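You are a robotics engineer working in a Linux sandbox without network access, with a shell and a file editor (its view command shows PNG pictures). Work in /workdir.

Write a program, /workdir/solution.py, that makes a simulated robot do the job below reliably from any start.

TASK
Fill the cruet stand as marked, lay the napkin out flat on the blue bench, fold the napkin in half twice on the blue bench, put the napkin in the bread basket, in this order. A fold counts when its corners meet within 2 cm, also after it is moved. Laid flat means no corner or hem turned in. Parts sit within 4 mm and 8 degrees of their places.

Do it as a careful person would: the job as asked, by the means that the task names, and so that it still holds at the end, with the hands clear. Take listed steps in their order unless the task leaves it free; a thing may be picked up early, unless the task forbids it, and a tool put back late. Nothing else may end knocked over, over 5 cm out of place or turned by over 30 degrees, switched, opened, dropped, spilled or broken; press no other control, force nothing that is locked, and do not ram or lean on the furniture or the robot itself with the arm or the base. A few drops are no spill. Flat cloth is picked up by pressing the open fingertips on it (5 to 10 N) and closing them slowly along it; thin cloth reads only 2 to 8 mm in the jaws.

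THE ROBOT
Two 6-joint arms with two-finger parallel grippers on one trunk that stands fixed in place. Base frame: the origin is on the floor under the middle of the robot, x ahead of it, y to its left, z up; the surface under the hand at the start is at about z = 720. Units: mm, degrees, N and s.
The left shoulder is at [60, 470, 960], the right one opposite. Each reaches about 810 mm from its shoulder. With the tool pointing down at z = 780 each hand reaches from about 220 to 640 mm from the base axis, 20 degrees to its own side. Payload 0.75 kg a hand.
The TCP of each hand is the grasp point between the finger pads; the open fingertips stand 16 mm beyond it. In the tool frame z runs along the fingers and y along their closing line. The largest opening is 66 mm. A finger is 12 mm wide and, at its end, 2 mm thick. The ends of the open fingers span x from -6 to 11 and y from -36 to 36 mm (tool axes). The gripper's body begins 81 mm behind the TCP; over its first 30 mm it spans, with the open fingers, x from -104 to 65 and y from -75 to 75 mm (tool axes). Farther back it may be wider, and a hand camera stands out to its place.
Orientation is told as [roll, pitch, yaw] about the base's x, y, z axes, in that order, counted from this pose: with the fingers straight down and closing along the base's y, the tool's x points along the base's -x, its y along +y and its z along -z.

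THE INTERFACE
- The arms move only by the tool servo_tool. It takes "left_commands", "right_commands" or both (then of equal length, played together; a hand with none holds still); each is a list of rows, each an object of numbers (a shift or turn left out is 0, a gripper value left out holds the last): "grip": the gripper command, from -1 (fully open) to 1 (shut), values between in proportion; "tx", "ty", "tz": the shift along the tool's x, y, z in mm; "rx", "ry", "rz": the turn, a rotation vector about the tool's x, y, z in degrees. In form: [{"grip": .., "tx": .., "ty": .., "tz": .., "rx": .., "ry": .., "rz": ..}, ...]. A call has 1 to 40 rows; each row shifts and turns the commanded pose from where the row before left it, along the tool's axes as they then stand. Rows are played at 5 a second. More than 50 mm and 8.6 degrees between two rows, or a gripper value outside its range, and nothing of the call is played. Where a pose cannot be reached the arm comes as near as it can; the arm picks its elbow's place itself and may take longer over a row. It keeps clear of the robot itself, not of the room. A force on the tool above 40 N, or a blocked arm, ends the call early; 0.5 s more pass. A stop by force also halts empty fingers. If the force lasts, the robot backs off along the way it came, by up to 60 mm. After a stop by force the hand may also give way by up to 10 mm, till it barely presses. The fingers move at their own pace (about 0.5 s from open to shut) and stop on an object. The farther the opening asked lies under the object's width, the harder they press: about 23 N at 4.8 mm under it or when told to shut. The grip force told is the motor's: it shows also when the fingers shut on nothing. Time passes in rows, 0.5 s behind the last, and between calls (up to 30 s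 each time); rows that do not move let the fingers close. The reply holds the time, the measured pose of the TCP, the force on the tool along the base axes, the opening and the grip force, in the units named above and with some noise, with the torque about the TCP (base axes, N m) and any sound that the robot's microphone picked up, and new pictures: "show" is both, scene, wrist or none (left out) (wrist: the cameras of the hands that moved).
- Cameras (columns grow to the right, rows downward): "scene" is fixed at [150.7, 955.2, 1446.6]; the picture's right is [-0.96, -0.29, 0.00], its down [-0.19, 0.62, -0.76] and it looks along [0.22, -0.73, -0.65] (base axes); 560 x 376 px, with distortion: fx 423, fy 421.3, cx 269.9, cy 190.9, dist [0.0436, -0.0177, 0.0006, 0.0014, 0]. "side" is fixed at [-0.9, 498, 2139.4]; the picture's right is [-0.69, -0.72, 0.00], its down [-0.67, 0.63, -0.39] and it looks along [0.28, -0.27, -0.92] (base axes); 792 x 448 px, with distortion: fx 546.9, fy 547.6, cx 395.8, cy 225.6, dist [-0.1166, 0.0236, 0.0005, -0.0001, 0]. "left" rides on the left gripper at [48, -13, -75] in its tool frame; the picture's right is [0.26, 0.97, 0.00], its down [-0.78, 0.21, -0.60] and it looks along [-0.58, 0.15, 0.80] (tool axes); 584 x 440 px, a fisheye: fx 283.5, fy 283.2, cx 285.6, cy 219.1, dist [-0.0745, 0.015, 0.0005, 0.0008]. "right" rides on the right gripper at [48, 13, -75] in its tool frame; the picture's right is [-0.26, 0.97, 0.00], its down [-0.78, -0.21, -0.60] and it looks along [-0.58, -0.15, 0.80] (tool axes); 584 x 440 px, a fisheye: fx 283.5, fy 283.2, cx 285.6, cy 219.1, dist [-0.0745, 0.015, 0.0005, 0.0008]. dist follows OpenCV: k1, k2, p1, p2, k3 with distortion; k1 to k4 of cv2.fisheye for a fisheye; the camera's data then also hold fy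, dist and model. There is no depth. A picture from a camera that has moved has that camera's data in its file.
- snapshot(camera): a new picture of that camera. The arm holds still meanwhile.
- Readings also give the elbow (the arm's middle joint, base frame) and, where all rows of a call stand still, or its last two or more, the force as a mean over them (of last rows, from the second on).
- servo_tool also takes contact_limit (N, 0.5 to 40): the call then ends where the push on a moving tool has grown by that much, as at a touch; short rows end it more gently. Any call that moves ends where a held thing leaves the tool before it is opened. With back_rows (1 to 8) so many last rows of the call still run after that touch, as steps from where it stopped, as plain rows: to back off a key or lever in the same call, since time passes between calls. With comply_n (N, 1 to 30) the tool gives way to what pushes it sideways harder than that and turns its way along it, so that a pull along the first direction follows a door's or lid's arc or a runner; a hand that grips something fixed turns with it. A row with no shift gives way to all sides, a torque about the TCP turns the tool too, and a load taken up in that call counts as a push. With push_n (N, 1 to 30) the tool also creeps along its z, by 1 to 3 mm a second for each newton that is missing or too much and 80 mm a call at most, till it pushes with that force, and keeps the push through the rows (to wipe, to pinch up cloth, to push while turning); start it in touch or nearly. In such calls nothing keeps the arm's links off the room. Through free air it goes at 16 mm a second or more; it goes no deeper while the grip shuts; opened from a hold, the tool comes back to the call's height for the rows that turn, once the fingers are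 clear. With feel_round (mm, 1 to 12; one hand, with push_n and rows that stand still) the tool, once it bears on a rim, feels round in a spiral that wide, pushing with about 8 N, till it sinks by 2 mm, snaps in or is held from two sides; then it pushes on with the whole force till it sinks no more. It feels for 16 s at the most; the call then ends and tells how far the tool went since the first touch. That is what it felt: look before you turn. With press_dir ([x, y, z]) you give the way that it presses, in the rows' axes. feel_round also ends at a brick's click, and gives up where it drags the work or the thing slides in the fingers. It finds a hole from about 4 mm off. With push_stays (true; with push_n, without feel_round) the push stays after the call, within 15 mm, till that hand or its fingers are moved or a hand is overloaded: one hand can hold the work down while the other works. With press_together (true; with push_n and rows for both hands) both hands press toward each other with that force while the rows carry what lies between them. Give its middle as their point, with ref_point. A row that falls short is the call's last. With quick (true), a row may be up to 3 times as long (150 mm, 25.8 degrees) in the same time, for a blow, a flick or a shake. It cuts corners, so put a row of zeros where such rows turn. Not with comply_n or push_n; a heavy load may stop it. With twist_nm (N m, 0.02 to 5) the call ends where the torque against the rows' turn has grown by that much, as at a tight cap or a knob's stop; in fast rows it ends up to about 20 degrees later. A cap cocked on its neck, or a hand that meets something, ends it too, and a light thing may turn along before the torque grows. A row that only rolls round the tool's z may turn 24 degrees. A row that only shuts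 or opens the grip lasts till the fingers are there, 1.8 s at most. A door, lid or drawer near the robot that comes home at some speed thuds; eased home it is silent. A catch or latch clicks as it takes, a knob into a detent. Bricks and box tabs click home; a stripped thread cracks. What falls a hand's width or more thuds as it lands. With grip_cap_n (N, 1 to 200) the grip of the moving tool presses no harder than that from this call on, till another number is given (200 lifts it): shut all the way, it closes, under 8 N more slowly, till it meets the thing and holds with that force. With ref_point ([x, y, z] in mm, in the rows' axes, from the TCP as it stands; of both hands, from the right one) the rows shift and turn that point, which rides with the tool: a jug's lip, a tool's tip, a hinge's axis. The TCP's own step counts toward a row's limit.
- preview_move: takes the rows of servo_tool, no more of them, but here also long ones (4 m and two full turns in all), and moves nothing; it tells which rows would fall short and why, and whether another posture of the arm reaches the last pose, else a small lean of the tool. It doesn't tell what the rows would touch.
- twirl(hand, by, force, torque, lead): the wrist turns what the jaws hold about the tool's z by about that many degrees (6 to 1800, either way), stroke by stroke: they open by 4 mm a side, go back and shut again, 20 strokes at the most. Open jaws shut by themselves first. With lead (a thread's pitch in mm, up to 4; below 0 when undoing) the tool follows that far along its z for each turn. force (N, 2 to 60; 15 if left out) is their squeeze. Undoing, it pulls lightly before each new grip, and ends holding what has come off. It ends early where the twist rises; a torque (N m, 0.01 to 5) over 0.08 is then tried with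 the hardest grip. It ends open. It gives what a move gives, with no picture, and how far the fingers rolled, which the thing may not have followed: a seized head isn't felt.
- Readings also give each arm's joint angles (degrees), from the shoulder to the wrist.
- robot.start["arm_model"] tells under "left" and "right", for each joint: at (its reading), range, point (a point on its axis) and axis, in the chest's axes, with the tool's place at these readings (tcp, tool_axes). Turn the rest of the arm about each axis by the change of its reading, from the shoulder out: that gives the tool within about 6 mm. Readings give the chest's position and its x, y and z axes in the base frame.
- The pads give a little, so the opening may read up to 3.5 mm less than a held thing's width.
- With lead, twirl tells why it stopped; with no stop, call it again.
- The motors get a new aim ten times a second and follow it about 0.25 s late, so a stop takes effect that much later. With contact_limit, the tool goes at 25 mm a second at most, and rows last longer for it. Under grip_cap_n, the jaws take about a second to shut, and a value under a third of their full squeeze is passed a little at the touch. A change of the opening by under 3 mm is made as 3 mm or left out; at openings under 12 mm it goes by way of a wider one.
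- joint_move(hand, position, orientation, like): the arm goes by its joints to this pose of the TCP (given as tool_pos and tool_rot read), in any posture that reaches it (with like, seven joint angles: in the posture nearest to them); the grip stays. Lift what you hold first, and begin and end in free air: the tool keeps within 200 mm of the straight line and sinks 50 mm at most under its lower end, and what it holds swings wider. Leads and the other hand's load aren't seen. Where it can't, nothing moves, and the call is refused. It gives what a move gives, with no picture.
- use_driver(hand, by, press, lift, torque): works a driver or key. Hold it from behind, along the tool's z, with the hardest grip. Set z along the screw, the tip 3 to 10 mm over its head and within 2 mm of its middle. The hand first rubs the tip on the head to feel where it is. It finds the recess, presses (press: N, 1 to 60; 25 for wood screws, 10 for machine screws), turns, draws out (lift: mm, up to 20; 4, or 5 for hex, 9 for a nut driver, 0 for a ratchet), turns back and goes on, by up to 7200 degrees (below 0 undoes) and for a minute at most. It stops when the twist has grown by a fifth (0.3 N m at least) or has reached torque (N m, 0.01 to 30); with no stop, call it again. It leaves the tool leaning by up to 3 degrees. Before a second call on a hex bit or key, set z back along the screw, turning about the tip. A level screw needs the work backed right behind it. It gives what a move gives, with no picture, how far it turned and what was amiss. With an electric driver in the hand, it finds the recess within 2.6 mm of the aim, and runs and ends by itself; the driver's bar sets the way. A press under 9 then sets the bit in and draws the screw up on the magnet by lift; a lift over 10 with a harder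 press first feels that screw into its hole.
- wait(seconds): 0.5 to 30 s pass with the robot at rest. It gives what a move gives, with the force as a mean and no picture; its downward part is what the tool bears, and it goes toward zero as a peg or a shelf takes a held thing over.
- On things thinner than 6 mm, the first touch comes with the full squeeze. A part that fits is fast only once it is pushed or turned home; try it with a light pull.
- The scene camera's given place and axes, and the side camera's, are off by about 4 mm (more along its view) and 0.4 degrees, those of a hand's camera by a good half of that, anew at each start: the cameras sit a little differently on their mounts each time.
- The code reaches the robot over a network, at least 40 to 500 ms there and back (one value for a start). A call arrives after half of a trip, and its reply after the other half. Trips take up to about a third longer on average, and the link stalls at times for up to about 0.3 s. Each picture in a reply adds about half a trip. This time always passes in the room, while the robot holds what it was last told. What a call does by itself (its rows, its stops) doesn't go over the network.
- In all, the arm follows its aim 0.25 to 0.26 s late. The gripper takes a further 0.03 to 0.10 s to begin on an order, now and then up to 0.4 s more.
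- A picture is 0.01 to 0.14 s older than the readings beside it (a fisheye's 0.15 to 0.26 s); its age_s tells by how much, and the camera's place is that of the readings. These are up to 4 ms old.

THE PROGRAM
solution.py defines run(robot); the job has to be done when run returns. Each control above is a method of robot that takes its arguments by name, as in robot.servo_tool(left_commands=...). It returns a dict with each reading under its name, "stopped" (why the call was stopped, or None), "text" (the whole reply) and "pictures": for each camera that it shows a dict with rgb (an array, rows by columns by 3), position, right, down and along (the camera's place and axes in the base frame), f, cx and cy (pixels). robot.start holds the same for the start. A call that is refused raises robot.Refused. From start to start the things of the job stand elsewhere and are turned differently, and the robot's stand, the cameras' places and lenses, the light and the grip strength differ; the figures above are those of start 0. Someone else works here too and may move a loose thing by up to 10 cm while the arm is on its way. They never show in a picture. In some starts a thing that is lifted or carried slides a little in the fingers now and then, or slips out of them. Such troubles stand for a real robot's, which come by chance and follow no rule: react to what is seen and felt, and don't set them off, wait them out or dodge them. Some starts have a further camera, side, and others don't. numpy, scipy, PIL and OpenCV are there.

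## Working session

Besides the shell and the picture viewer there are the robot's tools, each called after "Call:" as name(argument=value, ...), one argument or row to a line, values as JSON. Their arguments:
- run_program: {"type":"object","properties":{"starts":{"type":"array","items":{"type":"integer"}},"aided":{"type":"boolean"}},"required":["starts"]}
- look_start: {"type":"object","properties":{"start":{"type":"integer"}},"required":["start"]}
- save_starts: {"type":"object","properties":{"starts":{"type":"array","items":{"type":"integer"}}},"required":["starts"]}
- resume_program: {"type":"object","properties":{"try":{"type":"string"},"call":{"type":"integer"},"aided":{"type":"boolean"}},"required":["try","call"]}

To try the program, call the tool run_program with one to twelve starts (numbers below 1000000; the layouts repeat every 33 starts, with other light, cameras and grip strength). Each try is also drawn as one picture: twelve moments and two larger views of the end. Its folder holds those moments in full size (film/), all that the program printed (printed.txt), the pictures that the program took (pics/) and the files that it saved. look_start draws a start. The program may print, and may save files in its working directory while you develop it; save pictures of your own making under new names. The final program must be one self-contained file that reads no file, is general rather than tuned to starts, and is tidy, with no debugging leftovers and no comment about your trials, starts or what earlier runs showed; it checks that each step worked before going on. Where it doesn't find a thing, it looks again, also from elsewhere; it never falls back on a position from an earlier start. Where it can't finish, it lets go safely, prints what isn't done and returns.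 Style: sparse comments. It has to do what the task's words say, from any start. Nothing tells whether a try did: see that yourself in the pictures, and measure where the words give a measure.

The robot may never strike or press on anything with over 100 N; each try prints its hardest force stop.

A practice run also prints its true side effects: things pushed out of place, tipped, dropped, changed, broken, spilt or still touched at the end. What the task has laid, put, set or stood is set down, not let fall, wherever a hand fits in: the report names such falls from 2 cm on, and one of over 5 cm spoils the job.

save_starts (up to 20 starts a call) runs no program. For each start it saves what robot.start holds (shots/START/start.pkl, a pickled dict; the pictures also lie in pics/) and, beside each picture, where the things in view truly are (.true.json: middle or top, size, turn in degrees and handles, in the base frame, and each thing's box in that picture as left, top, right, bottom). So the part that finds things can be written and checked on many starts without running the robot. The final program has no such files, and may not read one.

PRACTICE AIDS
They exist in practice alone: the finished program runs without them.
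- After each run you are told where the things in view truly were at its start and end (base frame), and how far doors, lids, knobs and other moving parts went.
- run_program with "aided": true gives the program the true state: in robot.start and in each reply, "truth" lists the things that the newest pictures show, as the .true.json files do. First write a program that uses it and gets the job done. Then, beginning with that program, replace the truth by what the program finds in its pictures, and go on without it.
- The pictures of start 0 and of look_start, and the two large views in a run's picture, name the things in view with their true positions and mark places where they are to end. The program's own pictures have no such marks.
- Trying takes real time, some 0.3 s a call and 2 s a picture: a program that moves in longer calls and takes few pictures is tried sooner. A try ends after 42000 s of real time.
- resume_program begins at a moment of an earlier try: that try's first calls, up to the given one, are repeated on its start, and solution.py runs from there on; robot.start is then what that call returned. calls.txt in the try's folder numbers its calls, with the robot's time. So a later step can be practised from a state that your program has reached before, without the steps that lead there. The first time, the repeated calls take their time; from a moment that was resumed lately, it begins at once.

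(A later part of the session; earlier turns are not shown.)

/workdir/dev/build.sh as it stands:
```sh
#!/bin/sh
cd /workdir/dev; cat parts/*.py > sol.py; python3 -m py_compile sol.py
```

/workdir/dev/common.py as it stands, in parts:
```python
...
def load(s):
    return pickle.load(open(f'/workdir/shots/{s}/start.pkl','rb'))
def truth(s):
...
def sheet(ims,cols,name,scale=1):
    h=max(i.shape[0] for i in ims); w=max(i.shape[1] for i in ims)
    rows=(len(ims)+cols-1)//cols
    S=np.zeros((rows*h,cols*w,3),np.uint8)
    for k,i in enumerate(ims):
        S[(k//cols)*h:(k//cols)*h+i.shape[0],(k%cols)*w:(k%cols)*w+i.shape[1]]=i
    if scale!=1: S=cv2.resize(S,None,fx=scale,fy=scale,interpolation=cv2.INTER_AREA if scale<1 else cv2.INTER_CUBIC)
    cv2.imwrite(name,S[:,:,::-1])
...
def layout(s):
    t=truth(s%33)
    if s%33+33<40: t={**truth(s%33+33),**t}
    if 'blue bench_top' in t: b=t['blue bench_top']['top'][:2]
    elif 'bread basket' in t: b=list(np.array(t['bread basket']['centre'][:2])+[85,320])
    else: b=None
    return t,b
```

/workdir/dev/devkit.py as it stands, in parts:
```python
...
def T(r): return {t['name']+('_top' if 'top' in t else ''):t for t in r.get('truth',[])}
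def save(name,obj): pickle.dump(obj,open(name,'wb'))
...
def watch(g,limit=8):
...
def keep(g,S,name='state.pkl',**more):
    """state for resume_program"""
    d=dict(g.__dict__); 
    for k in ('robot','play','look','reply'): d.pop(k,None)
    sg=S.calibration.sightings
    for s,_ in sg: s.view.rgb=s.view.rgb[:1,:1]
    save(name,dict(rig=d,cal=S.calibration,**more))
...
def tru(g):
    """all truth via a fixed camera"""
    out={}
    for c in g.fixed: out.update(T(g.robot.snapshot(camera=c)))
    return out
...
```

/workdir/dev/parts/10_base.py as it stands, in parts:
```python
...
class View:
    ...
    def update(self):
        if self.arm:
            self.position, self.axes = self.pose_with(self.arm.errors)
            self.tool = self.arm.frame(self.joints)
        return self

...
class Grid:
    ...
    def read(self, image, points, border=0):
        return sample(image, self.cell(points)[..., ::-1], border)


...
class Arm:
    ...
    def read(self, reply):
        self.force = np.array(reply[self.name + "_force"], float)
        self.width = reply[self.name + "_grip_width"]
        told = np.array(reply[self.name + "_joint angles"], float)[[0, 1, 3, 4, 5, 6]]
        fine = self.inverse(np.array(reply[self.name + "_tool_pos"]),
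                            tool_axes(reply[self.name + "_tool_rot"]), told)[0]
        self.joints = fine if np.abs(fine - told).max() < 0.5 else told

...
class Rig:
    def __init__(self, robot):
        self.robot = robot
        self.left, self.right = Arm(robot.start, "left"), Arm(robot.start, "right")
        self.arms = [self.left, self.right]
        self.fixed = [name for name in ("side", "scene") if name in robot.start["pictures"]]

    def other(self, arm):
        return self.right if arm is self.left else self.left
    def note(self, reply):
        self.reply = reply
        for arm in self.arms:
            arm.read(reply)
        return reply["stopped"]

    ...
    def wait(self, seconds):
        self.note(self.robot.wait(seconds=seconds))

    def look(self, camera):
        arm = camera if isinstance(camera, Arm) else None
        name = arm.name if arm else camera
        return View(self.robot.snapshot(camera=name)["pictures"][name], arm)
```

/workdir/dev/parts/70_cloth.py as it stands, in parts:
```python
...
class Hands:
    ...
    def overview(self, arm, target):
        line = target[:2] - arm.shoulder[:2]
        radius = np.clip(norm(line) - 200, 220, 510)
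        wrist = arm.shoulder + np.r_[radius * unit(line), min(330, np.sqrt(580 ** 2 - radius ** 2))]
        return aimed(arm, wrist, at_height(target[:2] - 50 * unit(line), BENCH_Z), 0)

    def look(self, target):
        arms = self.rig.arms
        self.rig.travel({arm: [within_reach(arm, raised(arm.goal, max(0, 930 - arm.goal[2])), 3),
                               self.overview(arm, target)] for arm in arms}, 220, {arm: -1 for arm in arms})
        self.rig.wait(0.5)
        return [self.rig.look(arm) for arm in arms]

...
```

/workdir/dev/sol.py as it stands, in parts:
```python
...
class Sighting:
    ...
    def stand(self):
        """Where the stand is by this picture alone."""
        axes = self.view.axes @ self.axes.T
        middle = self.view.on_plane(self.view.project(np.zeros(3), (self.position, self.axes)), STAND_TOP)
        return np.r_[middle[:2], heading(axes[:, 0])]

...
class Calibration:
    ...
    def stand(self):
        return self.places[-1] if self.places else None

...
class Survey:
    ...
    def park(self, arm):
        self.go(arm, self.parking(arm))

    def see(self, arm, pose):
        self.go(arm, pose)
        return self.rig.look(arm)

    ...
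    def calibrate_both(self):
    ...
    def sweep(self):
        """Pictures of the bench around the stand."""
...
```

View /workdir/dev/o.png

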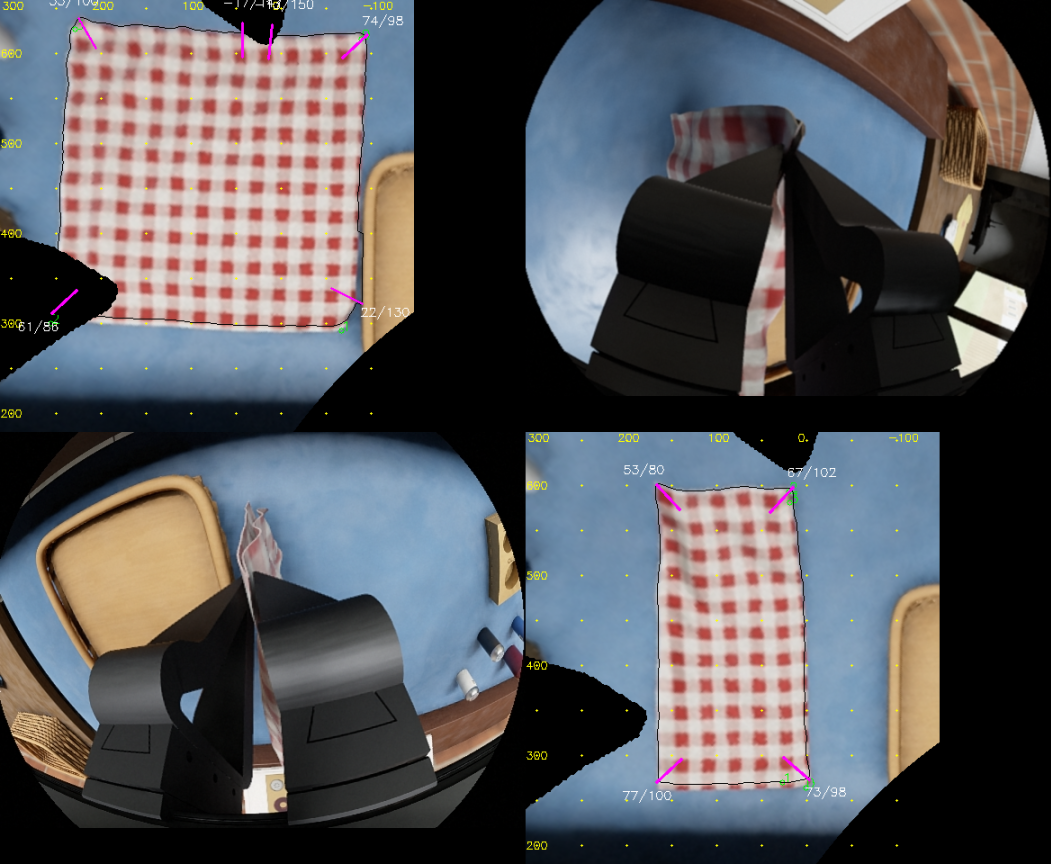

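```bash
cd /workdir; for r in runs/00[3-8]*; do echo $r $(stat -c '%w' $r | cut -c12-19) $(stat -c '%y' $r/calls.txt | cut -c12-19) $(tail -1 $r/calls.txt); done; nproc; free -g; df -h /workdir | tail -1; du -sh runs; cat dev/common.py
```

```text
runs/003_start0 13:46:51 00:00:00 40 31.4 s snapshot
runs/004_start0 13:54:06 00:00:00 158 178.9 s snapshot
runs/004_start12 13:54:08 00:00:00 158 206.2 s snapshot
runs/004_start3 13:54:13 00:00:00 158 235.2 s snapshot
runs/004_start7 13:54:08 00:00:00 158 198.8 s snapshot
runs/005_start12 14:12:51 00:00:00 90 86.0 s snapshot
runs/006_start12 14:14:48 00:00:00 87 96.8 s snapshot
runs/007_start13 14:22:54 00:00:00 54 8.9 s preview_move
runs/008_start13 14:24:19 00:00:00 8 13.8 s snapshot
runs/008_start15 14:24:21 00:00:00 8 12.3 s snapshot
runs/008_start18 14:24:20 00:00:00 8 12.1 s snapshot
runs/008_start20 14:24:19 00:00:00 8 12.9 s snapshot
runs/008_start21 14:24:35 00:00:00 8 12.7 s snapshot
runs/008_start23 14:24:35 00:00:00 8 13.8 s snapshot
runs/008_start26 14:24:18 00:00:00 35 46.9 s snapshot
runs/008_start30 14:24:19 00:00:00 8 13.5 s snapshot
runs/008_start4 14:24:36 00:00:00 8 13.6 s snapshot
runs/008_start5 14:24:35 00:00:00 37 52.3 s snapshot
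2
               total        used        free      shared  buff/cache   available
Mem:               3           0           3           0           0           3
Swap:              0           0           0
/dev/vda        252G  2.7G   79G   4% /
942M	runs
import pickle, json, numpy as np, cv2, os, glob
def load(s):
    return pickle.load(open(f'/workdir/shots/{s}/start.pkl','rb'))
def truth(s):
    d={}
    for c in ['scene','side','left','right']:
        f=f'/workdir/shots/{s}/pics/000_{c}.true.json'
        if os.path.exists(f):
            for t in json.load(open(f))['things']:
                k=t['name']+('_top' if 'top' in t else '')
                d.setdefault(k,t)
    return d
def sheet(ims,cols,name,scale=1):
    h=max(i.shape[0] for i in ims); w=max(i.shape[1] for i in ims)
    rows=(len(ims)+cols-1)//cols
    S=np.zeros((rows*h,cols*w,3),np.uint8)
    for k,i in enumerate(ims):
        S[(k//cols)*h:(k//cols)*h+i.shape[0],(k%cols)*w:(k%cols)*w+i.shape[1]]=i
    if scale!=1: S=cv2.resize(S,None,fx=scale,fy=scale,interpolation=cv2.INTER_AREA if scale<1 else cv2.INTER_CUBIC)
    cv2.imwrite(name,S[:,:,::-1])
def project(p,P):
    P=np.asarray(P,float)
    R=np.array([p['right'],p['down'],p['along']])
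    Q=(P-p['position'])@R.T
    x,y,z=Q[...,0],Q[...,1],Q[...,2]
    k=p['dist']
    if p['model']=='fisheye':
        r=np.hypot(x,y)+1e-9; th=np.arctan2(r,z); t2=th*th
        d=th*(1+t2*(k[0]+t2*(k[1]+t2*(k[2]+t2*k[3]))))
        u,v=x/r*d,y/r*d
    else:
        a,b=x/z,y/z; r2=a*a+b*b
        s=1+r2*(k[0]+r2*(k[1]+r2*k[4]))
        u=a*s+2*k[2]*a*b+k[3]*(r2+2*a*a); v=b*s+k[2]*(r2+2*b*b)+2*k[3]*a*b
    return np.stack([p['f']*u+p['cx'],p['fy']*v+p['cy']],-1)
def ortho(p,c,yaw,half,z,res):
    n=int(2*half/res)
    g=(np.arange(n)-n/2+.5)*res
    U,V=np.meshgrid(g,-g)
    cy,sy=np.cos(np.radians(yaw)),np.sin(np.radians(yaw))
    P=np.stack([c[0]+cy*U-sy*V,c[1]+sy*U+cy*V,np.full_like(U,z)],-1)
    uv=project(p,P).astype(np.float32)
    return cv2.remap(p['rgb'],uv[...,0],uv[...,1],cv2.INTER_CUBIC)
def layout(s):
    t=truth(s%33)
    if s%33+33<40: t={**truth(s%33+33),**t}
    if 'blue bench_top' in t: b=t['blue bench_top']['top'][:2]
    elif 'bread basket' in t: b=list(np.array(t['bread basket']['centre'][:2])+[85,320])
    else: b=None
    return t,b
```

```bash
cd /workdir/dev
python3 - <<'P'
from common import *
import numpy as np
for s in range(33):
    t,b=layout(s)
    st=t.get('cruet stand')
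    f=lambda k:'%4d,%4d'%tuple(t[k]['centre'][:2]) if k in t else '   ?,   ?'
    print(s,'bench',None if b is None else np.round(b).astype(int).tolist(),'stand',f('cruet stand'),round(st['yaw']) if st else '', '|',' '.join(f(k) for k in ('oil flask','vinegar flask','salt shaker','toothpick pot','pepper shaker')),'| nap',f('napkin'))
print(list(truth(0).keys()))
print({k:v for k,v in truth(0).items() if k in('oil flask','cruet stand','bread basket')})
P
```

```text
0 bench [440, 110] stand  320, 361 -67 |  430, 620  584, 507  603, 321  489, 464  499, 333 | nap  479, 103
1 bench [440, -40] stand  268, 304 -81 |  443, 280  529, 405  552,  35  415, 430  424, 163 | nap  404, -35
2 bench [440, 110] stand  279, 424 -88 |  493, 441  571, 541  413, 607  655, 442  629, 200 | nap  372, 159
3 bench [490, 110] stand  340, 410 -90 |  554, 319  636, 497  333, 539  446, 280  520, 398 | nap  428,  91
4 bench [390, 60] stand  238, 367 -85 |  366, 541  378, 361  564, 302  292, 541  471, 243 | nap  311, 103
5 bench [490, -90] stand  336, 167 -84 |  653, 196  507, 387  462, 142  641,  96  564, 266 | nap  446,-140
6 bench [440, 160] stand  321, 403 102 |  464, 512  542, 375  612, 514  386, 589  466, 321 | nap  385,  96
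7 bench [440, -40] stand  279, 280 -78 |  461, 335  563, 305  650,  92  571, 111  431, 243 | nap  363,  -3
8 bench [490, 110] stand  321, 403 -84 |  387, 566  448, 458  500, 372  487, 537  546, 271 | nap  419,  93
9 bench [390, 10] stand  246, 331 -105 |  419, 473  531, 250  341, 179  438, 311  459, 201 | nap  337, -23
10 bench [440, 160] stand  307, 409 -68 |  453, 324  499, 441  389, 551  522, 370  645, 436 | nap  316, 155
11 bench [440, 60] stand  263, 393 -91 |  389, 411  496, 272  637, 253  360, 226  538, 450 | nap  397,  38
12 bench [440, 60] stand  308, 309 -75 |  249, 477  602, 421  604, 222  319, 517  479, 263 | nap  434,  63
13 bench [390, 60] stand  234, 306 -98 |  539, 452  414, 375  412, 523  445, 262  565, 165 | nap  377,  78
14 bench [490, 110] stand  334, 421 -93 |  416, 555  515, 450  597, 511  557, 364  446, 322 | nap  479,  94
15 bench [490, 110] stand  408, 429 -83 |  728, 411  680, 314  608, 435  595, 227  551, 345 | nap  471,  75
16 bench [390, 10] stand  264, 351 -110 |  492, 315  550, 220  497, 452  401, 461  315, 209 | nap  379, -39
17 bench [440, -40] stand  279, 288 -88 |  612, 304  606, 193  554,  53  427, 343  416, 221 | nap  313, -20
18 bench [440, -40] stand  265, 287 -87 |  522, 335  493, 237  444, 170  390, 169  513, 140 | nap  339,  -8
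19 bench [440, 60] stand  349, 347 -80 |  497, 317  393, 496  644, 333  613, 201  484, 395 | nap  455,  41
20 bench [440, 60] stand  289, 350 98 |  360, 490  530, 246  694, 393  526, 394  583, 477 | nap  440,  74
21 bench [440, 160] stand  289, 441 -108 |  505, 657  484, 366  361, 605  479, 454  633, 440 | nap  388,  86
22 bench [490, 110] stand  325, 454 -77 |  640, 503  465, 436  573, 415  508, 271  656, 270 | nap  447, 136
23 bench [390, -40] stand  240, 260 -90 |  394, 182  578,  88  311, 137  228, 380  453, 267 | nap  264, -36
24 bench [390, 110] stand  310, 429 -79 |  583, 368  528, 151  390, 596  489, 459  608, 289 | nap  383,  70
25 bench [390, 10] stand  235, 291 -98 |  522, 340  394, 320  391, 450  538, 219  560, 130 | nap  336, -31
26 bench [440, 60] stand  336, 287 91 |  285, 424  524, 256  509, 503  651, 229  659, 297 | nap  431,  22
27 bench [390, 10] stand  307, 286 -78 |  570, 380  462, 343  309, 455  460, 206  531, 202 | nap  415,  15
28 bench [440, 60] stand  354, 301 -97 |  558, 267  645, 178  535, 351  394, 464  256, 459 | nap  430,  45
29 bench [440, 60] stand  267, 384 -93 |  421, 533  604, 217  550, 130  430, 449  425, 381 | nap  358,  32
30 bench [440, 60] stand  278, 294 -84 |  530, 418  557, 160  400, 246  221, 472  498, 351 | nap  405,  46
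31 bench [440, 60] stand  310, 374 -89 |  409, 557  569, 307  537, 422  347, 222  459, 442 | nap  341,  54
32 bench [440, -40] stand  288, 313 -63 |  637, 173  493, 337  572, 371  437, 190  564, 129 | nap  385, -78
['cruet stand', 'oil flask', 'vinegar flask', 'salt shaker', 'pepper shaker', 'toothpick pot', 'napkin', 'blue bench_top', 'bread basket_top', 'bread basket']
{'cruet stand': {'name': 'cruet stand', 'centre': [320.0, 361.0, 798.0], 'size': [170.0, 140.0, 156.0], 'yaw': -67.0, 'tilt': 0, 'foot_top_z': [720.0, 876.0], 'box': [236, 210, 309, 295]}, 'oil flask': {'name': 'oil flask', 'centre': [430.0, 620.0, 783.0], 'size': [50.0, 50.0, 126.0], 'yaw': -153.0, 'tilt': 0, 'foot_top_z': [720.0, 846.0], 'box': [151, 308, 186, 366]}, 'bread basket': {'name': 'bread basket', 'centre': [355.0, -210.0, 735.0], 'size': [250.0, 250.0, 30.0], 'yaw': -90.0, 'tilt': 0, 'foot_top_z': [720.0, 750.0], 'box': [265, 97, 354, 152]}}
```

```bash
cd /workdir/dev; python3 - <<'P'
from devkit import *
from common import sheet
for r in ('008_start5','008_start26','006_start12'):
    d=pickle.load(open('/workdir/runs/%s/log.pkl'%r,'rb'))
    print(r,type(d), list(d.keys()) if isinstance(d,dict) else len(d))
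    if isinstance(d,dict):
        for k,v in d.items(): print(k,type(v),len(v) if hasattr(v,'__len__') else '')
d=pickle.load(open('/workdir/runs/008_start26/log.pkl','rb'))
V=d['views'] if isinstance(d,dict) else d
sheet([v.rgb for v in V],4,'o.png',0.62)
P
```

```text
008_start5 <class 'dict'> ['C', 'views', 'T', 'T1', 'LOG']
C <class 'sol.Calibration'> 
views <class 'list'> 12
T <class 'dict'> 11
T1 <class 'dict'> 10
LOG <class 'list'> 20
008_start26 <class 'dict'> ['C', 'views', 'T', 'T1', 'LOG']
C <class 'sol.Calibration'> 
views <class 'list'> 12
T <class 'dict'> 10
T1 <class 'dict'> 10
LOG <class 'list'> 19
006_start12 <class 'dict'> ['bg', 'views', 'v2', 'close', 'T']
bg <class 'sol.View'> 
views <class 'list'> 16
v2 <class 'list'> 11
close <class 'list'> 10
T <class 'dict'> 10
```

View /workdir/dev/o.png

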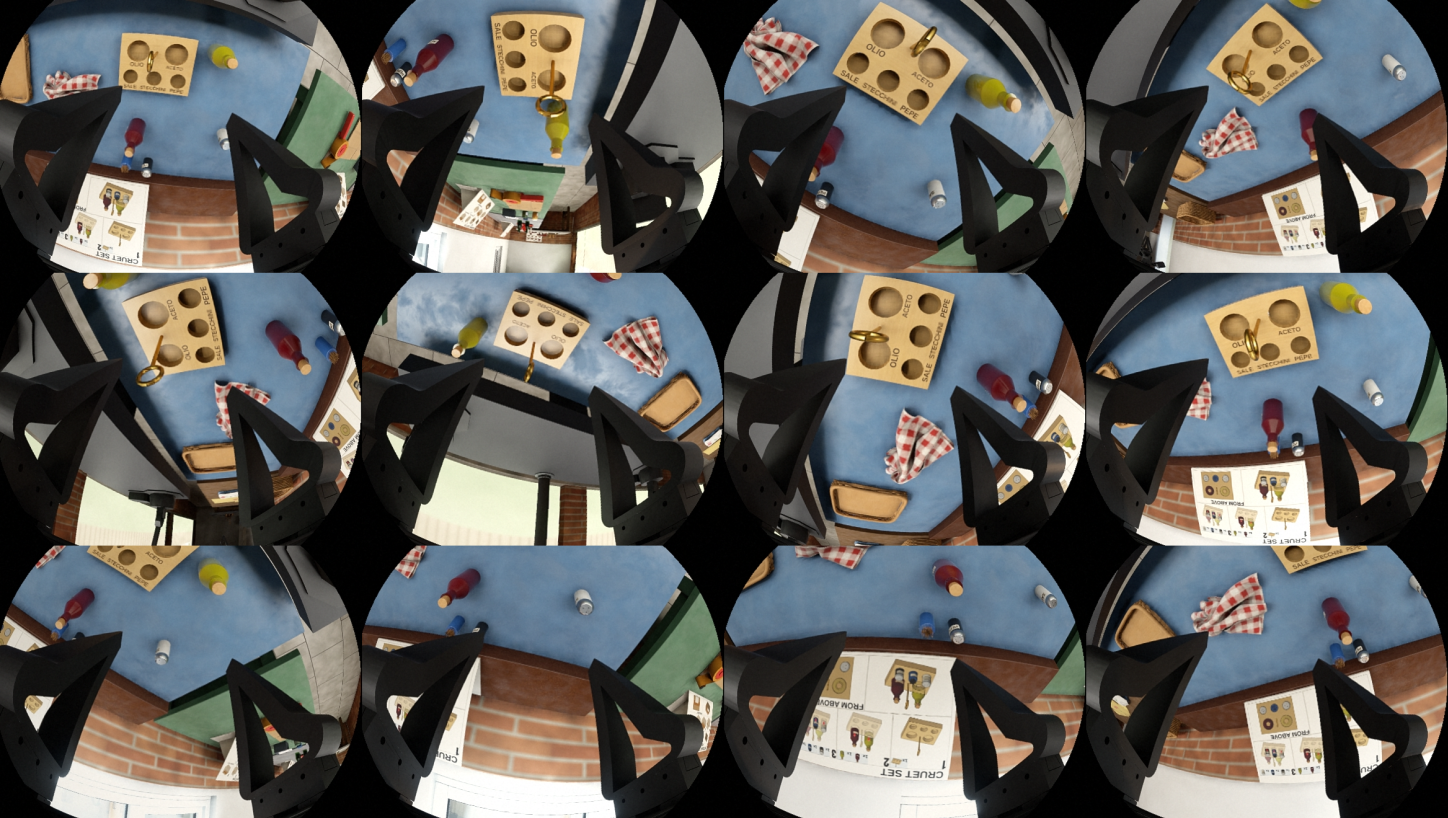

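```bash
cd /workdir/dev; python3 - <<'P'
from devkit import *
from common import sheet
d=pickle.load(open('/workdir/runs/006_start12/log.pkl','rb'))
V=d['close']; print(type(V[0]))
V=[v[1] if isinstance(v,tuple) else v for v in V]
sheet([v.rgb[:380,60:524] for v in V[:10]],4,'o2.png',0.75)
P
```

```text
<class 'tuple'>
```

View /workdir/dev/o2.png

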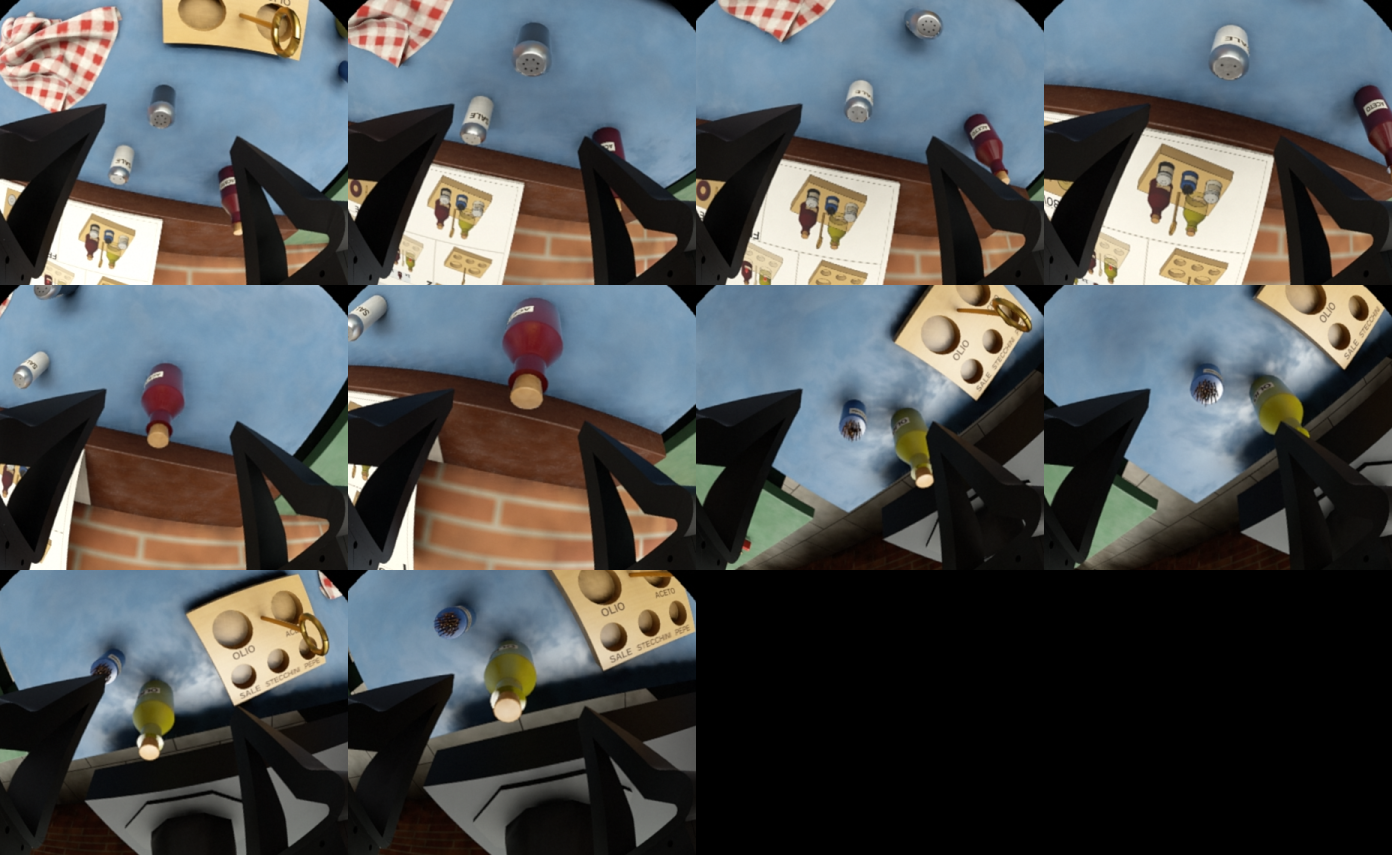

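```bash
cd /workdir/dev; python3 - <<'P'
import re
p='parts/10_base.py'; s=open(p).read()
s=s.replace('''        self.fixed = [name for name in ("side", "scene") if name in robot.start["pictures"]]
''','''        self.fixed = [name for name in ("side", "scene") if name in robot.start["pictures"]]
        self.rested = True
''')
s=s.replace('''        self.reply = reply
        for arm in self.arms:
            arm.read(reply)''','''        self.reply, self.rested = reply, False
        for arm in self.arms:
            arm.read(reply)''')
s=s.replace('''        self.note(self.robot.wait(seconds=seconds))

    def look(self, camera):
        arm = camera if isinstance(camera, Arm) else None
''','''        self.note(self.robot.wait(seconds=seconds))
        self.rested = True

    def look(self, camera):
        arm = camera if isinstance(camera, Arm) else None
        if arm and not self.rested:
            self.wait(0.5)
''')
open(p,'w').write(s)
p='parts/70_cloth.py'; s=open(p).read()
s=s.replace('''        self.rig.wait(0.5)
        return [self.rig.look(arm) for arm in arms]''','''        return [self.rig.look(arm) for arm in arms]''')
open(p,'w').write(s)
P
./build.sh
cat > ../solution.py <<'P'
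import sys; sys.path.insert(0,'/workdir/dev')
from devkit import *
def run(robot):
    g=Rig(robot); watch(g); S=Survey(g); L,R=g.arms; T0=T(robot.start); T0.update(tru(g))
    V=S.calibrate_both(); V+=S.sweep(); T1=tru(g); S.park(L)
    H=Hands(g,S,None); y=S.calibration.stand[1]; W=[]
    for t in ([420,y-300],[380,y-560]): W.append(S.see(R,H.overview(R,np.array(t,float))))
    V2=[copy.copy(v) for v in V]; T1.update(tru(g))
    keep(g,S,T0=T0); save('log.pkl',dict(V=V2,W=W,T=T1,C=S.calibration)); print(g.reply['time_s'],len(V))
P
```

```text
(no output)
```

Call:
run_program(
  starts=[1,2,4,5,7,9,13,15,21,23,26,30],
  aided=true,
)

```text
start 1: the program ran to its end; ended at 105 s after 70 calls; force stops 0; side effects: none; picture: runs/053_start1/film.png
truly, at the start (base frame, mm): cruet stand middle [268.0, 304.0, 798.0], turned -81.0 degrees; oil flask middle [443.0, 280.0, 783.0], turned -5.0 degrees; vinegar flask middle [529.0, 405.0, 783.0], turned 166.0 degrees; salt shaker middle [552.0, 35.0, 752.0], turned 97.0 degrees; pepper shaker middle [424.0, 163.0, 752.0], turned -55.0 degrees; toothpick pot middle [415.0, 430.0, 753.0], turned -29.0 degrees; napkin middle [404.0, -35.0, 739.0], its own corners [[337.0, -41.0, 721.0], [445.0, -125.0, 722.0], [393.0, 58.0, 746.0], [335.0, 75.0, 721.0]], 20% lying open; blue bench top [440.0, -40.0, 720.0], turned -90.0 degrees; bread basket top [355.0, -360.0, 726.0], turned -90.0 degrees; bread basket middle [355.0, -360.0, 735.0], turned -90.0 degrees
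truly, at the end (base frame, mm): cruet stand middle [268.0, 304.0, 798.0], turned -81.0 degrees; oil flask middle [443.0, 280.0, 783.0], turned -5.0 degrees; vinegar flask middle [529.0, 405.0, 783.0], turned 166.0 degrees; salt shaker middle [552.0, 35.0, 752.0], turned 97.0 degrees; pepper shaker middle [424.0, 163.0, 752.0], turned -55.0 degrees; toothpick pot middle [415.0, 430.0, 753.0], turned -29.0 degrees; napkin middle [404.0, -35.0, 739.0], its own corners [[337.0, -41.0, 721.0], [445.0, -125.0, 722.0], [393.0, 58.0, 746.0], [335.0, 75.0, 721.0]], 20% lying open; blue bench top [440.0, -40.0, 720.0], turned -90.0 degrees; bread basket top [355.0, -360.0, 726.0], turned -90.0 degrees; bread basket middle [355.0, -360.0, 735.0], turned -90.0 degrees
103.2 12

start 2: the program ran to its end; ended at 87 s after 70 calls; force stops 0; side effects: none; picture: runs/053_start2/film.png
truly, at the start (base frame, mm): cruet stand middle [279.0, 424.0, 798.0], turned -88.0 degrees; oil flask middle [493.0, 441.0, 783.0], turned 48.0 degrees; vinegar flask middle [571.0, 541.0, 783.0], turned -44.0 degrees; salt shaker middle [413.0, 607.0, 752.0], turned -17.0 degrees; pepper shaker middle [629.0, 200.0, 752.0], turned -75.0 degrees; toothpick pot middle [655.0, 442.0, 753.0], turned -65.0 degrees; napkin middle [372.0, 159.0, 741.0], its own corners [[322.0, 189.0, 721.0], [347.0, 66.0, 722.0], [412.0, 224.0, 750.0], [400.0, 275.0, 721.0]], 19% lying open; blue bench top [440.0, 110.0, 720.0], turned -90.0 degrees; bread basket top [355.0, -210.0, 726.0], turned -90.0 degrees; bread basket middle [355.0, -210.0, 735.0], turned -90.0 degrees
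truly, at the end (base frame, mm): cruet stand middle [279.0, 424.0, 798.0], turned -88.0 degrees; oil flask middle [493.0, 441.0, 783.0], turned 48.0 degrees; vinegar flask middle [571.0, 541.0, 783.0], turned -44.0 degrees; salt shaker middle [413.0, 607.0, 752.0], turned -17.0 degrees; pepper shaker middle [629.0, 200.0, 752.0], turned -75.0 degrees; toothpick pot middle [655.0, 442.0, 753.0], turned -65.0 degrees; napkin middle [372.0, 159.0, 741.0], its own corners [[322.0, 189.0, 721.0], [347.0, 66.0, 722.0], [412.0, 224.0, 750.0], [400.0, 275.0, 721.0]], 19% lying open; blue bench top [440.0, 110.0, 720.0], turned -90.0 degrees; bread basket top [355.0, -210.0, 726.0], turned -90.0 degrees; bread basket middle [355.0, -210.0, 735.0], turned -90.0 degrees
OFF right 12.4 [304.9 144.  985.   -0.  -43.5  93.6] [ 2.2 -6.3 -5.3 -0.1  0.8  0.1] 29
OFF right 16.1 [257.2 200.5 950.   39.1 -33.1  38.6] [-0.4  4.6  6.5  0.3 -0.5 -0.1] 21
86.1 12

start 4: the program ran to its end; ended at 101 s after 70 calls; force stops 0; side effects: none; picture: runs/053_start4/film.png
truly, at the start (base frame, mm): cruet stand middle [238.0, 367.0, 798.0], turned -85.0 degrees; oil flask middle [366.0, 541.0, 783.0], turned 110.0 degrees; vinegar flask middle [378.0, 361.0, 783.0], turned -29.0 degrees; salt shaker middle [564.0, 302.0, 752.0], turned 33.0 degrees; pepper shaker middle [471.0, 243.0, 752.0], turned -29.0 degrees; toothpick pot middle [292.0, 541.0, 753.0], turned 101.0 degrees; napkin middle [311.0, 103.0, 739.0], its own corners [[248.0, 105.0, 726.0], [345.0, 12.0, 722.0], [302.0, 175.0, 754.0], [263.0, 211.0, 721.0]], 19% lying open; blue bench top [390.0, 60.0, 720.0], turned -90.0 degrees; bread basket top [305.0, -260.0, 726.0], turned -90.0 degrees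; bread basket middle [305.0, -260.0, 735.0], turned -90.0 degrees
truly, at the end (base frame, mm): cruet stand middle [238.0, 367.0, 798.0], turned -85.0 degrees; oil flask middle [366.0, 541.0, 783.0], turned 110.0 degrees; vinegar flask middle [378.0, 361.0, 783.0], turned -29.0 degrees; salt shaker middle [564.0, 302.0, 752.0], turned 33.0 degrees; pepper shaker middle [471.0, 243.0, 752.0], turned -29.0 degrees; toothpick pot middle [292.0, 541.0, 753.0], turned 101.0 degrees; napkin middle [311.0, 103.0, 739.0], its own corners [[248.0, 105.0, 726.0], [345.0, 12.0, 722.0], [302.0, 175.0, 754.0], [263.0, 211.0, 721.0]], 19% lying open; blue bench top [390.0, 60.0, 720.0], turned -90.0 degrees; bread basket top [305.0, -260.0, 726.0], turned -90.0 degrees; bread basket middle [305.0, -260.0, 735.0], turned -90.0 degrees
99.2 12

start 5: the program ran to its end; ended at 91 s after 70 calls; force stops 0; side effects: none; picture: runs/053_start5/film.png
truly, at the start (base frame, mm): cruet stand middle [336.0, 167.0, 798.0], turned -84.0 degrees; oil flask middle [653.0, 196.0, 783.0], turned -176.0 degrees; vinegar flask middle [507.0, 387.0, 783.0], turned 73.0 degrees; salt shaker middle [462.0, 142.0, 752.0], turned -18.0 degrees; pepper shaker middle [564.0, 266.0, 752.0], turned 106.0 degrees; toothpick pot middle [641.0, 96.0, 753.0], turned -138.0 degrees; napkin middle [446.0, -140.0, 739.0], its own corners [[396.0, -146.0, 728.0], [445.0, -239.0, 722.0], [448.0, -74.0, 751.0], [417.0, -22.0, 721.0]], 18% lying open; blue bench top [490.0, -90.0, 720.0], turned -90.0 degrees; bread basket top [405.0, -410.0, 726.0], turned -90.0 degrees; red tape gun middle [469.0, 984.0, 749.0], turned 10.0 degrees; bread basket middle [405.0, -410.0, 735.0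], turned -90.0 degrees
truly, at the end (base frame, mm): cruet stand middle [336.0, 167.0, 798.0], turned -84.0 degrees; oil flask middle [653.0, 196.0, 783.0], turned -176.0 degrees; vinegar flask middle [507.0, 387.0, 783.0], turned 73.0 degrees; salt shaker middle [462.0, 142.0, 752.0], turned -18.0 degrees; pepper shaker middle [564.0, 266.0, 752.0], turned 106.0 degrees; toothpick pot middle [641.0, 96.0, 753.0], turned -138.0 degrees; napkin middle [446.0, -140.0, 739.0], its own corners [[396.0, -146.0, 728.0], [445.0, -239.0, 722.0], [448.0, -74.0, 751.0], [417.0, -22.0, 721.0]], 18% lying open; blue bench top [490.0, -90.0, 720.0], turned -90.0 degrees; bread basket top [405.0, -410.0, 726.0], turned -90.0 degrees; bread basket middle [405.0, -410.0, 735.0], turned -90.0 degrees
90.0 12

start 7: the program ran to its end; ended at 95 s after 70 calls; force stops 0; side effects: none; picture: runs/053_start7/film.png
truly, at the start (base frame, mm): cruet stand middle [279.0, 280.0, 798.0], turned -78.0 degrees; oil flask middle [461.0, 335.0, 783.0], turned 7.0 degrees; vinegar flask middle [563.0, 305.0, 783.0], turned -68.0 degrees; salt shaker middle [650.0, 92.0, 752.0], turned -96.0 degrees; pepper shaker middle [431.0, 243.0, 752.0], turned 104.0 degrees; toothpick pot middle [571.0, 111.0, 753.0], turned -142.0 degrees; napkin middle [363.0, -3.0, 740.0], its own corners [[295.0, -1.0, 721.0], [373.0, -113.0, 723.0], [374.0, 73.0, 747.0], [333.0, 113.0, 725.0]], 23% lying open; blue bench top [440.0, -40.0, 720.0], turned -90.0 degrees; bread basket top [355.0, -360.0, 726.0], turned -90.0 degrees; bread basket middle [355.0, -360.0, 735.0], turned -90.0 degrees
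truly, at the end (base frame, mm): cruet stand middle [310.0, 336.0, 798.0], turned -77.0 degrees; oil flask middle [461.0, 335.0, 783.0], turned 7.0 degrees; vinegar flask middle [563.0, 305.0, 783.0], turned -68.0 degrees; salt shaker middle [650.0, 92.0, 752.0], turned -96.0 degrees; pepper shaker middle [431.0, 243.0, 752.0], turned 104.0 degrees; toothpick pot middle [571.0, 111.0, 753.0], turned -142.0 degrees; napkin middle [363.0, -3.0, 740.0], its own corners [[295.0, -1.0, 721.0], [373.0, -113.0, 723.0], [374.0, 73.0, 747.0], [333.0, 113.0, 725.0]], 23% lying open; blue bench top [440.0, -40.0, 720.0], turned -90.0 degrees; bread basket top [355.0, -360.0, 726.0], turned -90.0 degrees; bread basket middle [355.0, -360.0, 735.0], turned -90.0 degrees
94.4 12

start 9: the program ran to its end; ended at 84 s after 70 calls; force stops 0; side effects: none; picture: runs/053_start9/film.png
truly, at the start (base frame, mm): cruet stand middle [246.0, 331.0, 798.0], turned -105.0 degrees; oil flask middle [419.0, 473.0, 783.0], turned -111.0 degrees; vinegar flask middle [531.0, 250.0, 783.0], turned 98.0 degrees; salt shaker middle [341.0, 179.0, 752.0], turned -87.0 degrees; pepper shaker middle [459.0, 201.0, 752.0], turned 26.0 degrees; toothpick pot middle [438.0, 311.0, 753.0], turned 91.0 degrees; napkin middle [337.0, -23.0, 739.0], its own corners [[270.0, -25.0, 727.0], [329.0, -123.0, 723.0], [405.0, 49.0, 738.0], [300.0, 106.0, 721.0]], 24% lying open; blue bench top [390.0, 10.0, 720.0], turned -90.0 degrees; bread basket top [305.0, -310.0, 726.0], turned -90.0 degrees
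truly, at the end (base frame, mm): cruet stand middle [211.0, 273.0, 798.0], turned -105.0 degrees; oil flask middle [419.0, 473.0, 783.0], turned -111.0 degrees; vinegar flask middle [531.0, 250.0, 783.0], turned 98.0 degrees; salt shaker middle [341.0, 179.0, 752.0], turned -87.0 degrees; pepper shaker middle [459.0, 201.0, 752.0], turned 26.0 degrees; toothpick pot middle [438.0, 311.0, 753.0], turned 91.0 degrees; napkin middle [337.0, -23.0, 739.0], its own corners [[270.0, -25.0, 727.0], [329.0, -123.0, 723.0], [405.0, 49.0, 738.0], [300.0, 106.0, 721.0]], 24% lying open; blue bench top [390.0, 10.0, 720.0], turned -90.0 degrees; bread basket top [305.0, -310.0, 726.0], turned -90.0 degrees; bread basket middle [305.0, -310.0, 735.0], turned -90.0 degrees
84.0 12

start 13: the program ran to its end; ended at 94 s after 70 calls; force stops 0; side effects: none; picture: runs/053_start13/film.png
truly, at the start (base frame, mm): cruet stand middle [234.0, 306.0, 798.0], turned -98.0 degrees; oil flask middle [539.0, 452.0, 783.0], turned 42.0 degrees; vinegar flask middle [414.0, 375.0, 783.0], turned 113.0 degrees; salt shaker middle [412.0, 523.0, 752.0], turned -50.0 degrees; pepper shaker middle [565.0, 165.0, 752.0], turned -130.0 degrees; toothpick pot middle [445.0, 262.0, 753.0], turned 147.0 degrees; napkin middle [377.0, 78.0, 740.0], its own corners [[325.0, 77.0, 730.0], [384.0, -19.0, 722.0], [369.0, 91.0, 768.0], [355.0, 195.0, 721.0]], 16% lying open; blue bench top [390.0, 60.0, 720.0], turned -90.0 degrees; bread basket top [305.0, -260.0, 726.0], turned -90.0 degrees; bread basket middle [305.0, -260.0, 735.0], turned -90.0 degrees; leaflet middle [764.0, 90.0, 903.0], turned -90.0 degrees
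truly, at the end (base frame, mm): cruet stand middle [234.0, 306.0, 798.0], turned -98.0 degrees; oil flask middle [539.0, 452.0, 783.0], turned 42.0 degrees; vinegar flask middle [414.0, 375.0, 783.0], turned 113.0 degrees; salt shaker middle [412.0, 523.0, 752.0], turned -50.0 degrees; pepper shaker middle [565.0, 165.0, 752.0], turned -130.0 degrees; toothpick pot middle [445.0, 262.0, 753.0], turned 147.0 degrees; napkin middle [377.0, 78.0, 740.0], its own corners [[325.0, 77.0, 730.0], [384.0, -19.0, 722.0], [369.0, 91.0, 768.0], [355.0, 195.0, 721.0]], 16% lying open; blue bench top [390.0, 60.0, 720.0], turned -90.0 degrees; bread basket top [305.0, -260.0, 726.0], turned -90.0 degrees; bread basket middle [305.0, -260.0, 735.0], turned -90.0 degrees
93.0 12

start 15: the program ran to its end; ended at 94 s after 70 calls; force stops 0; side effects: none; picture: runs/053_start15/film.png
truly, at the start (base frame, mm): cruet stand middle [408.0, 429.0, 798.0], turned -83.0 degrees; oil flask middle [728.0, 411.0, 783.0], turned -150.0 degrees; vinegar flask middle [680.0, 314.0, 783.0], turned 59.0 degrees; salt shaker middle [608.0, 435.0, 752.0], turned 113.0 degrees; pepper shaker middle [551.0, 345.0, 752.0], turned 177.0 degrees; toothpick pot middle [595.0, 227.0, 753.0], turned -38.0 degrees; napkin middle [471.0, 75.0, 741.0], its own corners [[407.0, 104.0, 721.0], [454.0, -13.0, 723.0], [543.0, 118.0, 738.0], [501.0, 200.0, 721.0]], 20% lying open; blue bench top [490.0, 110.0, 720.0], turned -90.0 degrees; bread basket top [405.0, -210.0, 726.0], turned -90.0 degrees; bread basket middle [405.0, -210.0, 735.0], turned -90.0 degrees
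truly, at the end (base frame, mm): cruet stand middle [408.0, 429.0, 798.0], turned -83.0 degrees; oil flask middle [728.0, 411.0, 783.0], turned -150.0 degrees; vinegar flask middle [680.0, 314.0, 783.0], turned 59.0 degrees; salt shaker middle [608.0, 435.0, 752.0], turned 113.0 degrees; pepper shaker middle [551.0, 345.0, 752.0], turned 177.0 degrees; toothpick pot middle [595.0, 227.0, 753.0], turned -38.0 degrees; napkin middle [471.0, 75.0, 741.0], its own corners [[407.0, 104.0, 721.0], [454.0, -13.0, 723.0], [543.0, 118.0, 738.0], [501.0, 200.0, 721.0]], 20% lying open; blue bench top [490.0, 110.0, 720.0], turned -90.0 degrees; bread basket top [405.0, -210.0, 726.0], turned -90.0 degrees; bread basket middle [405.0, -210.0, 735.0], turned -90.0 degrees
93.0 12

start 21: the program ran to its end; ended at 90 s after 70 calls; force stops 0; side effects: none; picture: runs/053_start21/film.png
truly, at the start (base frame, mm): cruet stand middle [289.0, 441.0, 798.0], turned -108.0 degrees; oil flask middle [505.0, 657.0, 783.0], turned -168.0 degrees; vinegar flask middle [484.0, 366.0, 783.0], turned 94.0 degrees; salt shaker middle [361.0, 605.0, 752.0], turned 120.0 degrees; pepper shaker middle [633.0, 440.0, 752.0], turned 163.0 degrees; toothpick pot middle [479.0, 454.0, 753.0], turned -8.0 degrees; napkin middle [388.0, 86.0, 742.0], its own corners [[332.0, 115.0, 721.0], [365.0, 0.0, 722.0], [460.0, 110.0, 757.0], [402.0, 195.0, 722.0]], 21% lying open; blue bench top [440.0, 160.0, 720.0], turned -90.0 degrees; bread basket top [355.0, -160.0, 726.0], turned -90.0 degrees; bread basket middle [355.0, -160.0, 735.0], turned -90.0 degrees
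truly, at the end (base frame, mm): cruet stand middle [289.0, 441.0, 798.0], turned -108.0 degrees; oil flask middle [505.0, 657.0, 783.0], turned -168.0 degrees; vinegar flask middle [484.0, 366.0, 783.0], turned 94.0 degrees; salt shaker middle [361.0, 605.0, 752.0], turned 120.0 degrees; pepper shaker middle [633.0, 440.0, 752.0], turned 163.0 degrees; toothpick pot middle [479.0, 454.0, 753.0], turned -8.0 degrees; napkin middle [388.0, 86.0, 742.0], its own corners [[332.0, 115.0, 721.0], [365.0, 0.0, 722.0], [460.0, 110.0, 757.0], [402.0, 195.0, 722.0]], 21% lying open; blue bench top [440.0, 160.0, 720.0], turned -90.0 degrees; bread basket top [355.0, -160.0, 726.0], turned -90.0 degrees; bread basket middle [355.0, -160.0, 735.0], turned -90.0 degrees
OFF right 12.9 [307.6 147.1 987.7   0.  -44.6  92.4] [ 1.7 -5.4 -7.6 -0.5  0.7  0.4] 29
89.2 12

start 23: the program ran to its end; ended at 104 s after 70 calls; force stops 0; side effects: none; picture: runs/053_start23/film.png
truly, at the start (base frame, mm): cruet stand middle [240.0, 260.0, 798.0], turned -90.0 degrees; oil flask middle [394.0, 182.0, 783.0], turned -85.0 degrees; vinegar flask middle [578.0, 88.0, 783.0], turned -154.0 degrees; salt shaker middle [311.0, 137.0, 752.0], turned -176.0 degrees; pepper shaker middle [453.0, 267.0, 752.0], turned -155.0 degrees; toothpick pot middle [228.0, 380.0, 753.0], turned 179.0 degrees; napkin middle [264.0, -36.0, 740.0], its own corners [[205.0, -43.0, 721.0], [315.0, -115.0, 724.0], [262.0, -32.0, 775.0], [201.0, 74.0, 721.0]], 16% lying open; blue bench top [390.0, -40.0, 720.0], turned -90.0 degrees; bread basket top [305.0, -360.0, 726.0], turned -90.0 degrees; bread basket middle [305.0, -360.0, 735.0], turned -90.0 degrees; leaflet middle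 [773.0, -56.0, 903.0], turned -90.0 degrees
truly, at the end (base frame, mm): cruet stand middle [240.0, 260.0, 798.0], turned -90.0 degrees; oil flask middle [394.0, 182.0, 783.0], turned -85.0 degrees; vinegar flask middle [578.0, 88.0, 783.0], turned -154.0 degrees; salt shaker middle [311.0, 137.0, 752.0], turned -176.0 degrees; pepper shaker middle [453.0, 267.0, 752.0], turned -155.0 degrees; toothpick pot middle [228.0, 380.0, 753.0], turned 179.0 degrees; napkin middle [264.0, -36.0, 740.0], its own corners [[205.0, -43.0, 721.0], [315.0, -115.0, 724.0], [262.0, -32.0, 775.0], [201.0, 74.0, 721.0]], 16% lying open; blue bench top [390.0, -40.0, 720.0], turned -90.0 degrees; bread basket top [305.0, -360.0, 726.0], turned -90.0 degrees; bread basket middle [305.0, -360.0, 735.0], turned -90.0 degrees
OFF right 3.8 [ 380. -520. 1080.    0.    0.    0.] [ 1.2  3.7 -7.2 -0.2  0.4  0. ] 33
OFF right 31.3 [ 326.1   66.8 1017.4  -33.7  -23.3  158.7] [-2.2 -2.1  8.  -0.7 -0.4  1. ] 41
OFF right 101.4 [ 269.6 -360.4 1090.9    0.    -4.7   27.6] [ 0.3  8.3  5.1  0.2 -0.4 -0.1] 35
102.7 12

start 26: the program ran to its end; ended at 84 s after 70 calls; force stops 0; side effects: none; picture: runs/053_start26/film.png
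truly, at the start (base frame, mm): cruet stand middle [336.0, 287.0, 798.0], turned 91.0 degrees; oil flask middle [285.0, 424.0, 783.0], turned -178.0 degrees; vinegar flask middle [524.0, 256.0, 783.0], turned 10.0 degrees; salt shaker middle [509.0, 503.0, 752.0], turned 25.0 degrees; pepper shaker middle [659.0, 297.0, 752.0], turned -39.0 degrees; toothpick pot middle [651.0, 229.0, 753.0], turned 94.0 degrees; napkin middle [431.0, 22.0, 741.0], its own corners [[372.0, 24.0, 733.0], [462.0, -65.0, 723.0], [479.0, 99.0, 727.0], [384.0, 147.0, 721.0]], 19% lying open; blue bench top [440.0, 60.0, 720.0], turned -90.0 degrees; bread basket top [355.0, -260.0, 726.0], turned -90.0 degrees; bread basket middle [355.0, -260.0, 735.0], turned -90.0 degrees
truly, at the end (base frame, mm): cruet stand middle [336.0, 287.0, 798.0], turned 91.0 degrees; oil flask middle [285.0, 424.0, 783.0], turned -178.0 degrees; vinegar flask middle [524.0, 256.0, 783.0], turned 10.0 degrees; salt shaker middle [509.0, 503.0, 752.0], turned 25.0 degrees; pepper shaker middle [659.0, 297.0, 752.0], turned -39.0 degrees; toothpick pot middle [651.0, 229.0, 753.0], turned 94.0 degrees; napkin middle [431.0, 22.0, 741.0], its own corners [[372.0, 24.0, 733.0], [462.0, -65.0, 723.0], [479.0, 99.0, 727.0], [384.0, 147.0, 721.0]], 19% lying open; blue bench top [440.0, 60.0, 720.0], turned -90.0 degrees; bread basket top [355.0, -260.0, 726.0], turned -90.0 degrees; bread basket middle [355.0, -260.0, 735.0], turned -90.0 degrees
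83.2 12

start 30: the program ran to its end; ended at 99 s after 70 calls; force stops 0; side effects: none; picture: runs/053_start30/film.png
truly, at the start (base frame, mm): cruet stand middle [278.0, 294.0, 798.0], turned -84.0 degrees; oil flask middle [530.0, 418.0, 783.0], turned -174.0 degrees; vinegar flask middle [557.0, 160.0, 783.0], turned -7.0 degrees; salt shaker middle [400.0, 246.0, 752.0], turned 136.0 degrees; pepper shaker middle [498.0, 351.0, 752.0], turned 69.0 degrees; toothpick pot middle [221.0, 472.0, 753.0], turned 13.0 degrees; napkin middle [405.0, 46.0, 738.0], its own corners [[334.0, 57.0, 721.0], [394.0, -58.0, 723.0], [456.0, 119.0, 744.0], [377.0, 180.0, 721.0]], 27% lying open; blue bench top [440.0, 60.0, 720.0], turned -90.0 degrees; bread basket top [355.0, -260.0, 726.0], turned -90.0 degrees; bread basket middle [355.0, -260.0, 735.0], turned -90.0 degrees
truly, at the end (base frame, mm): cruet stand middle [268.0, 353.0, 798.0], turned -84.0 degrees; oil flask middle [530.0, 418.0, 783.0], turned -174.0 degrees; vinegar flask middle [557.0, 160.0, 783.0], turned -7.0 degrees; salt shaker middle [400.0, 246.0, 752.0], turned 136.0 degrees; pepper shaker middle [498.0, 351.0, 752.0], turned 69.0 degrees; toothpick pot middle [221.0, 472.0, 753.0], turned 13.0 degrees; napkin middle [405.0, 46.0, 738.0], its own corners [[334.0, 57.0, 721.0], [394.0, -58.0, 723.0], [456.0, 119.0, 744.0], [377.0, 180.0, 721.0]], 27% lying open; blue bench top [440.0, 60.0, 720.0], turned -90.0 degrees; bread basket top [355.0, -260.0, 726.0], turned -90.0 degrees; bread basket middle [355.0, -260.0, 735.0], turned -90.0 degrees
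98.0 12
```

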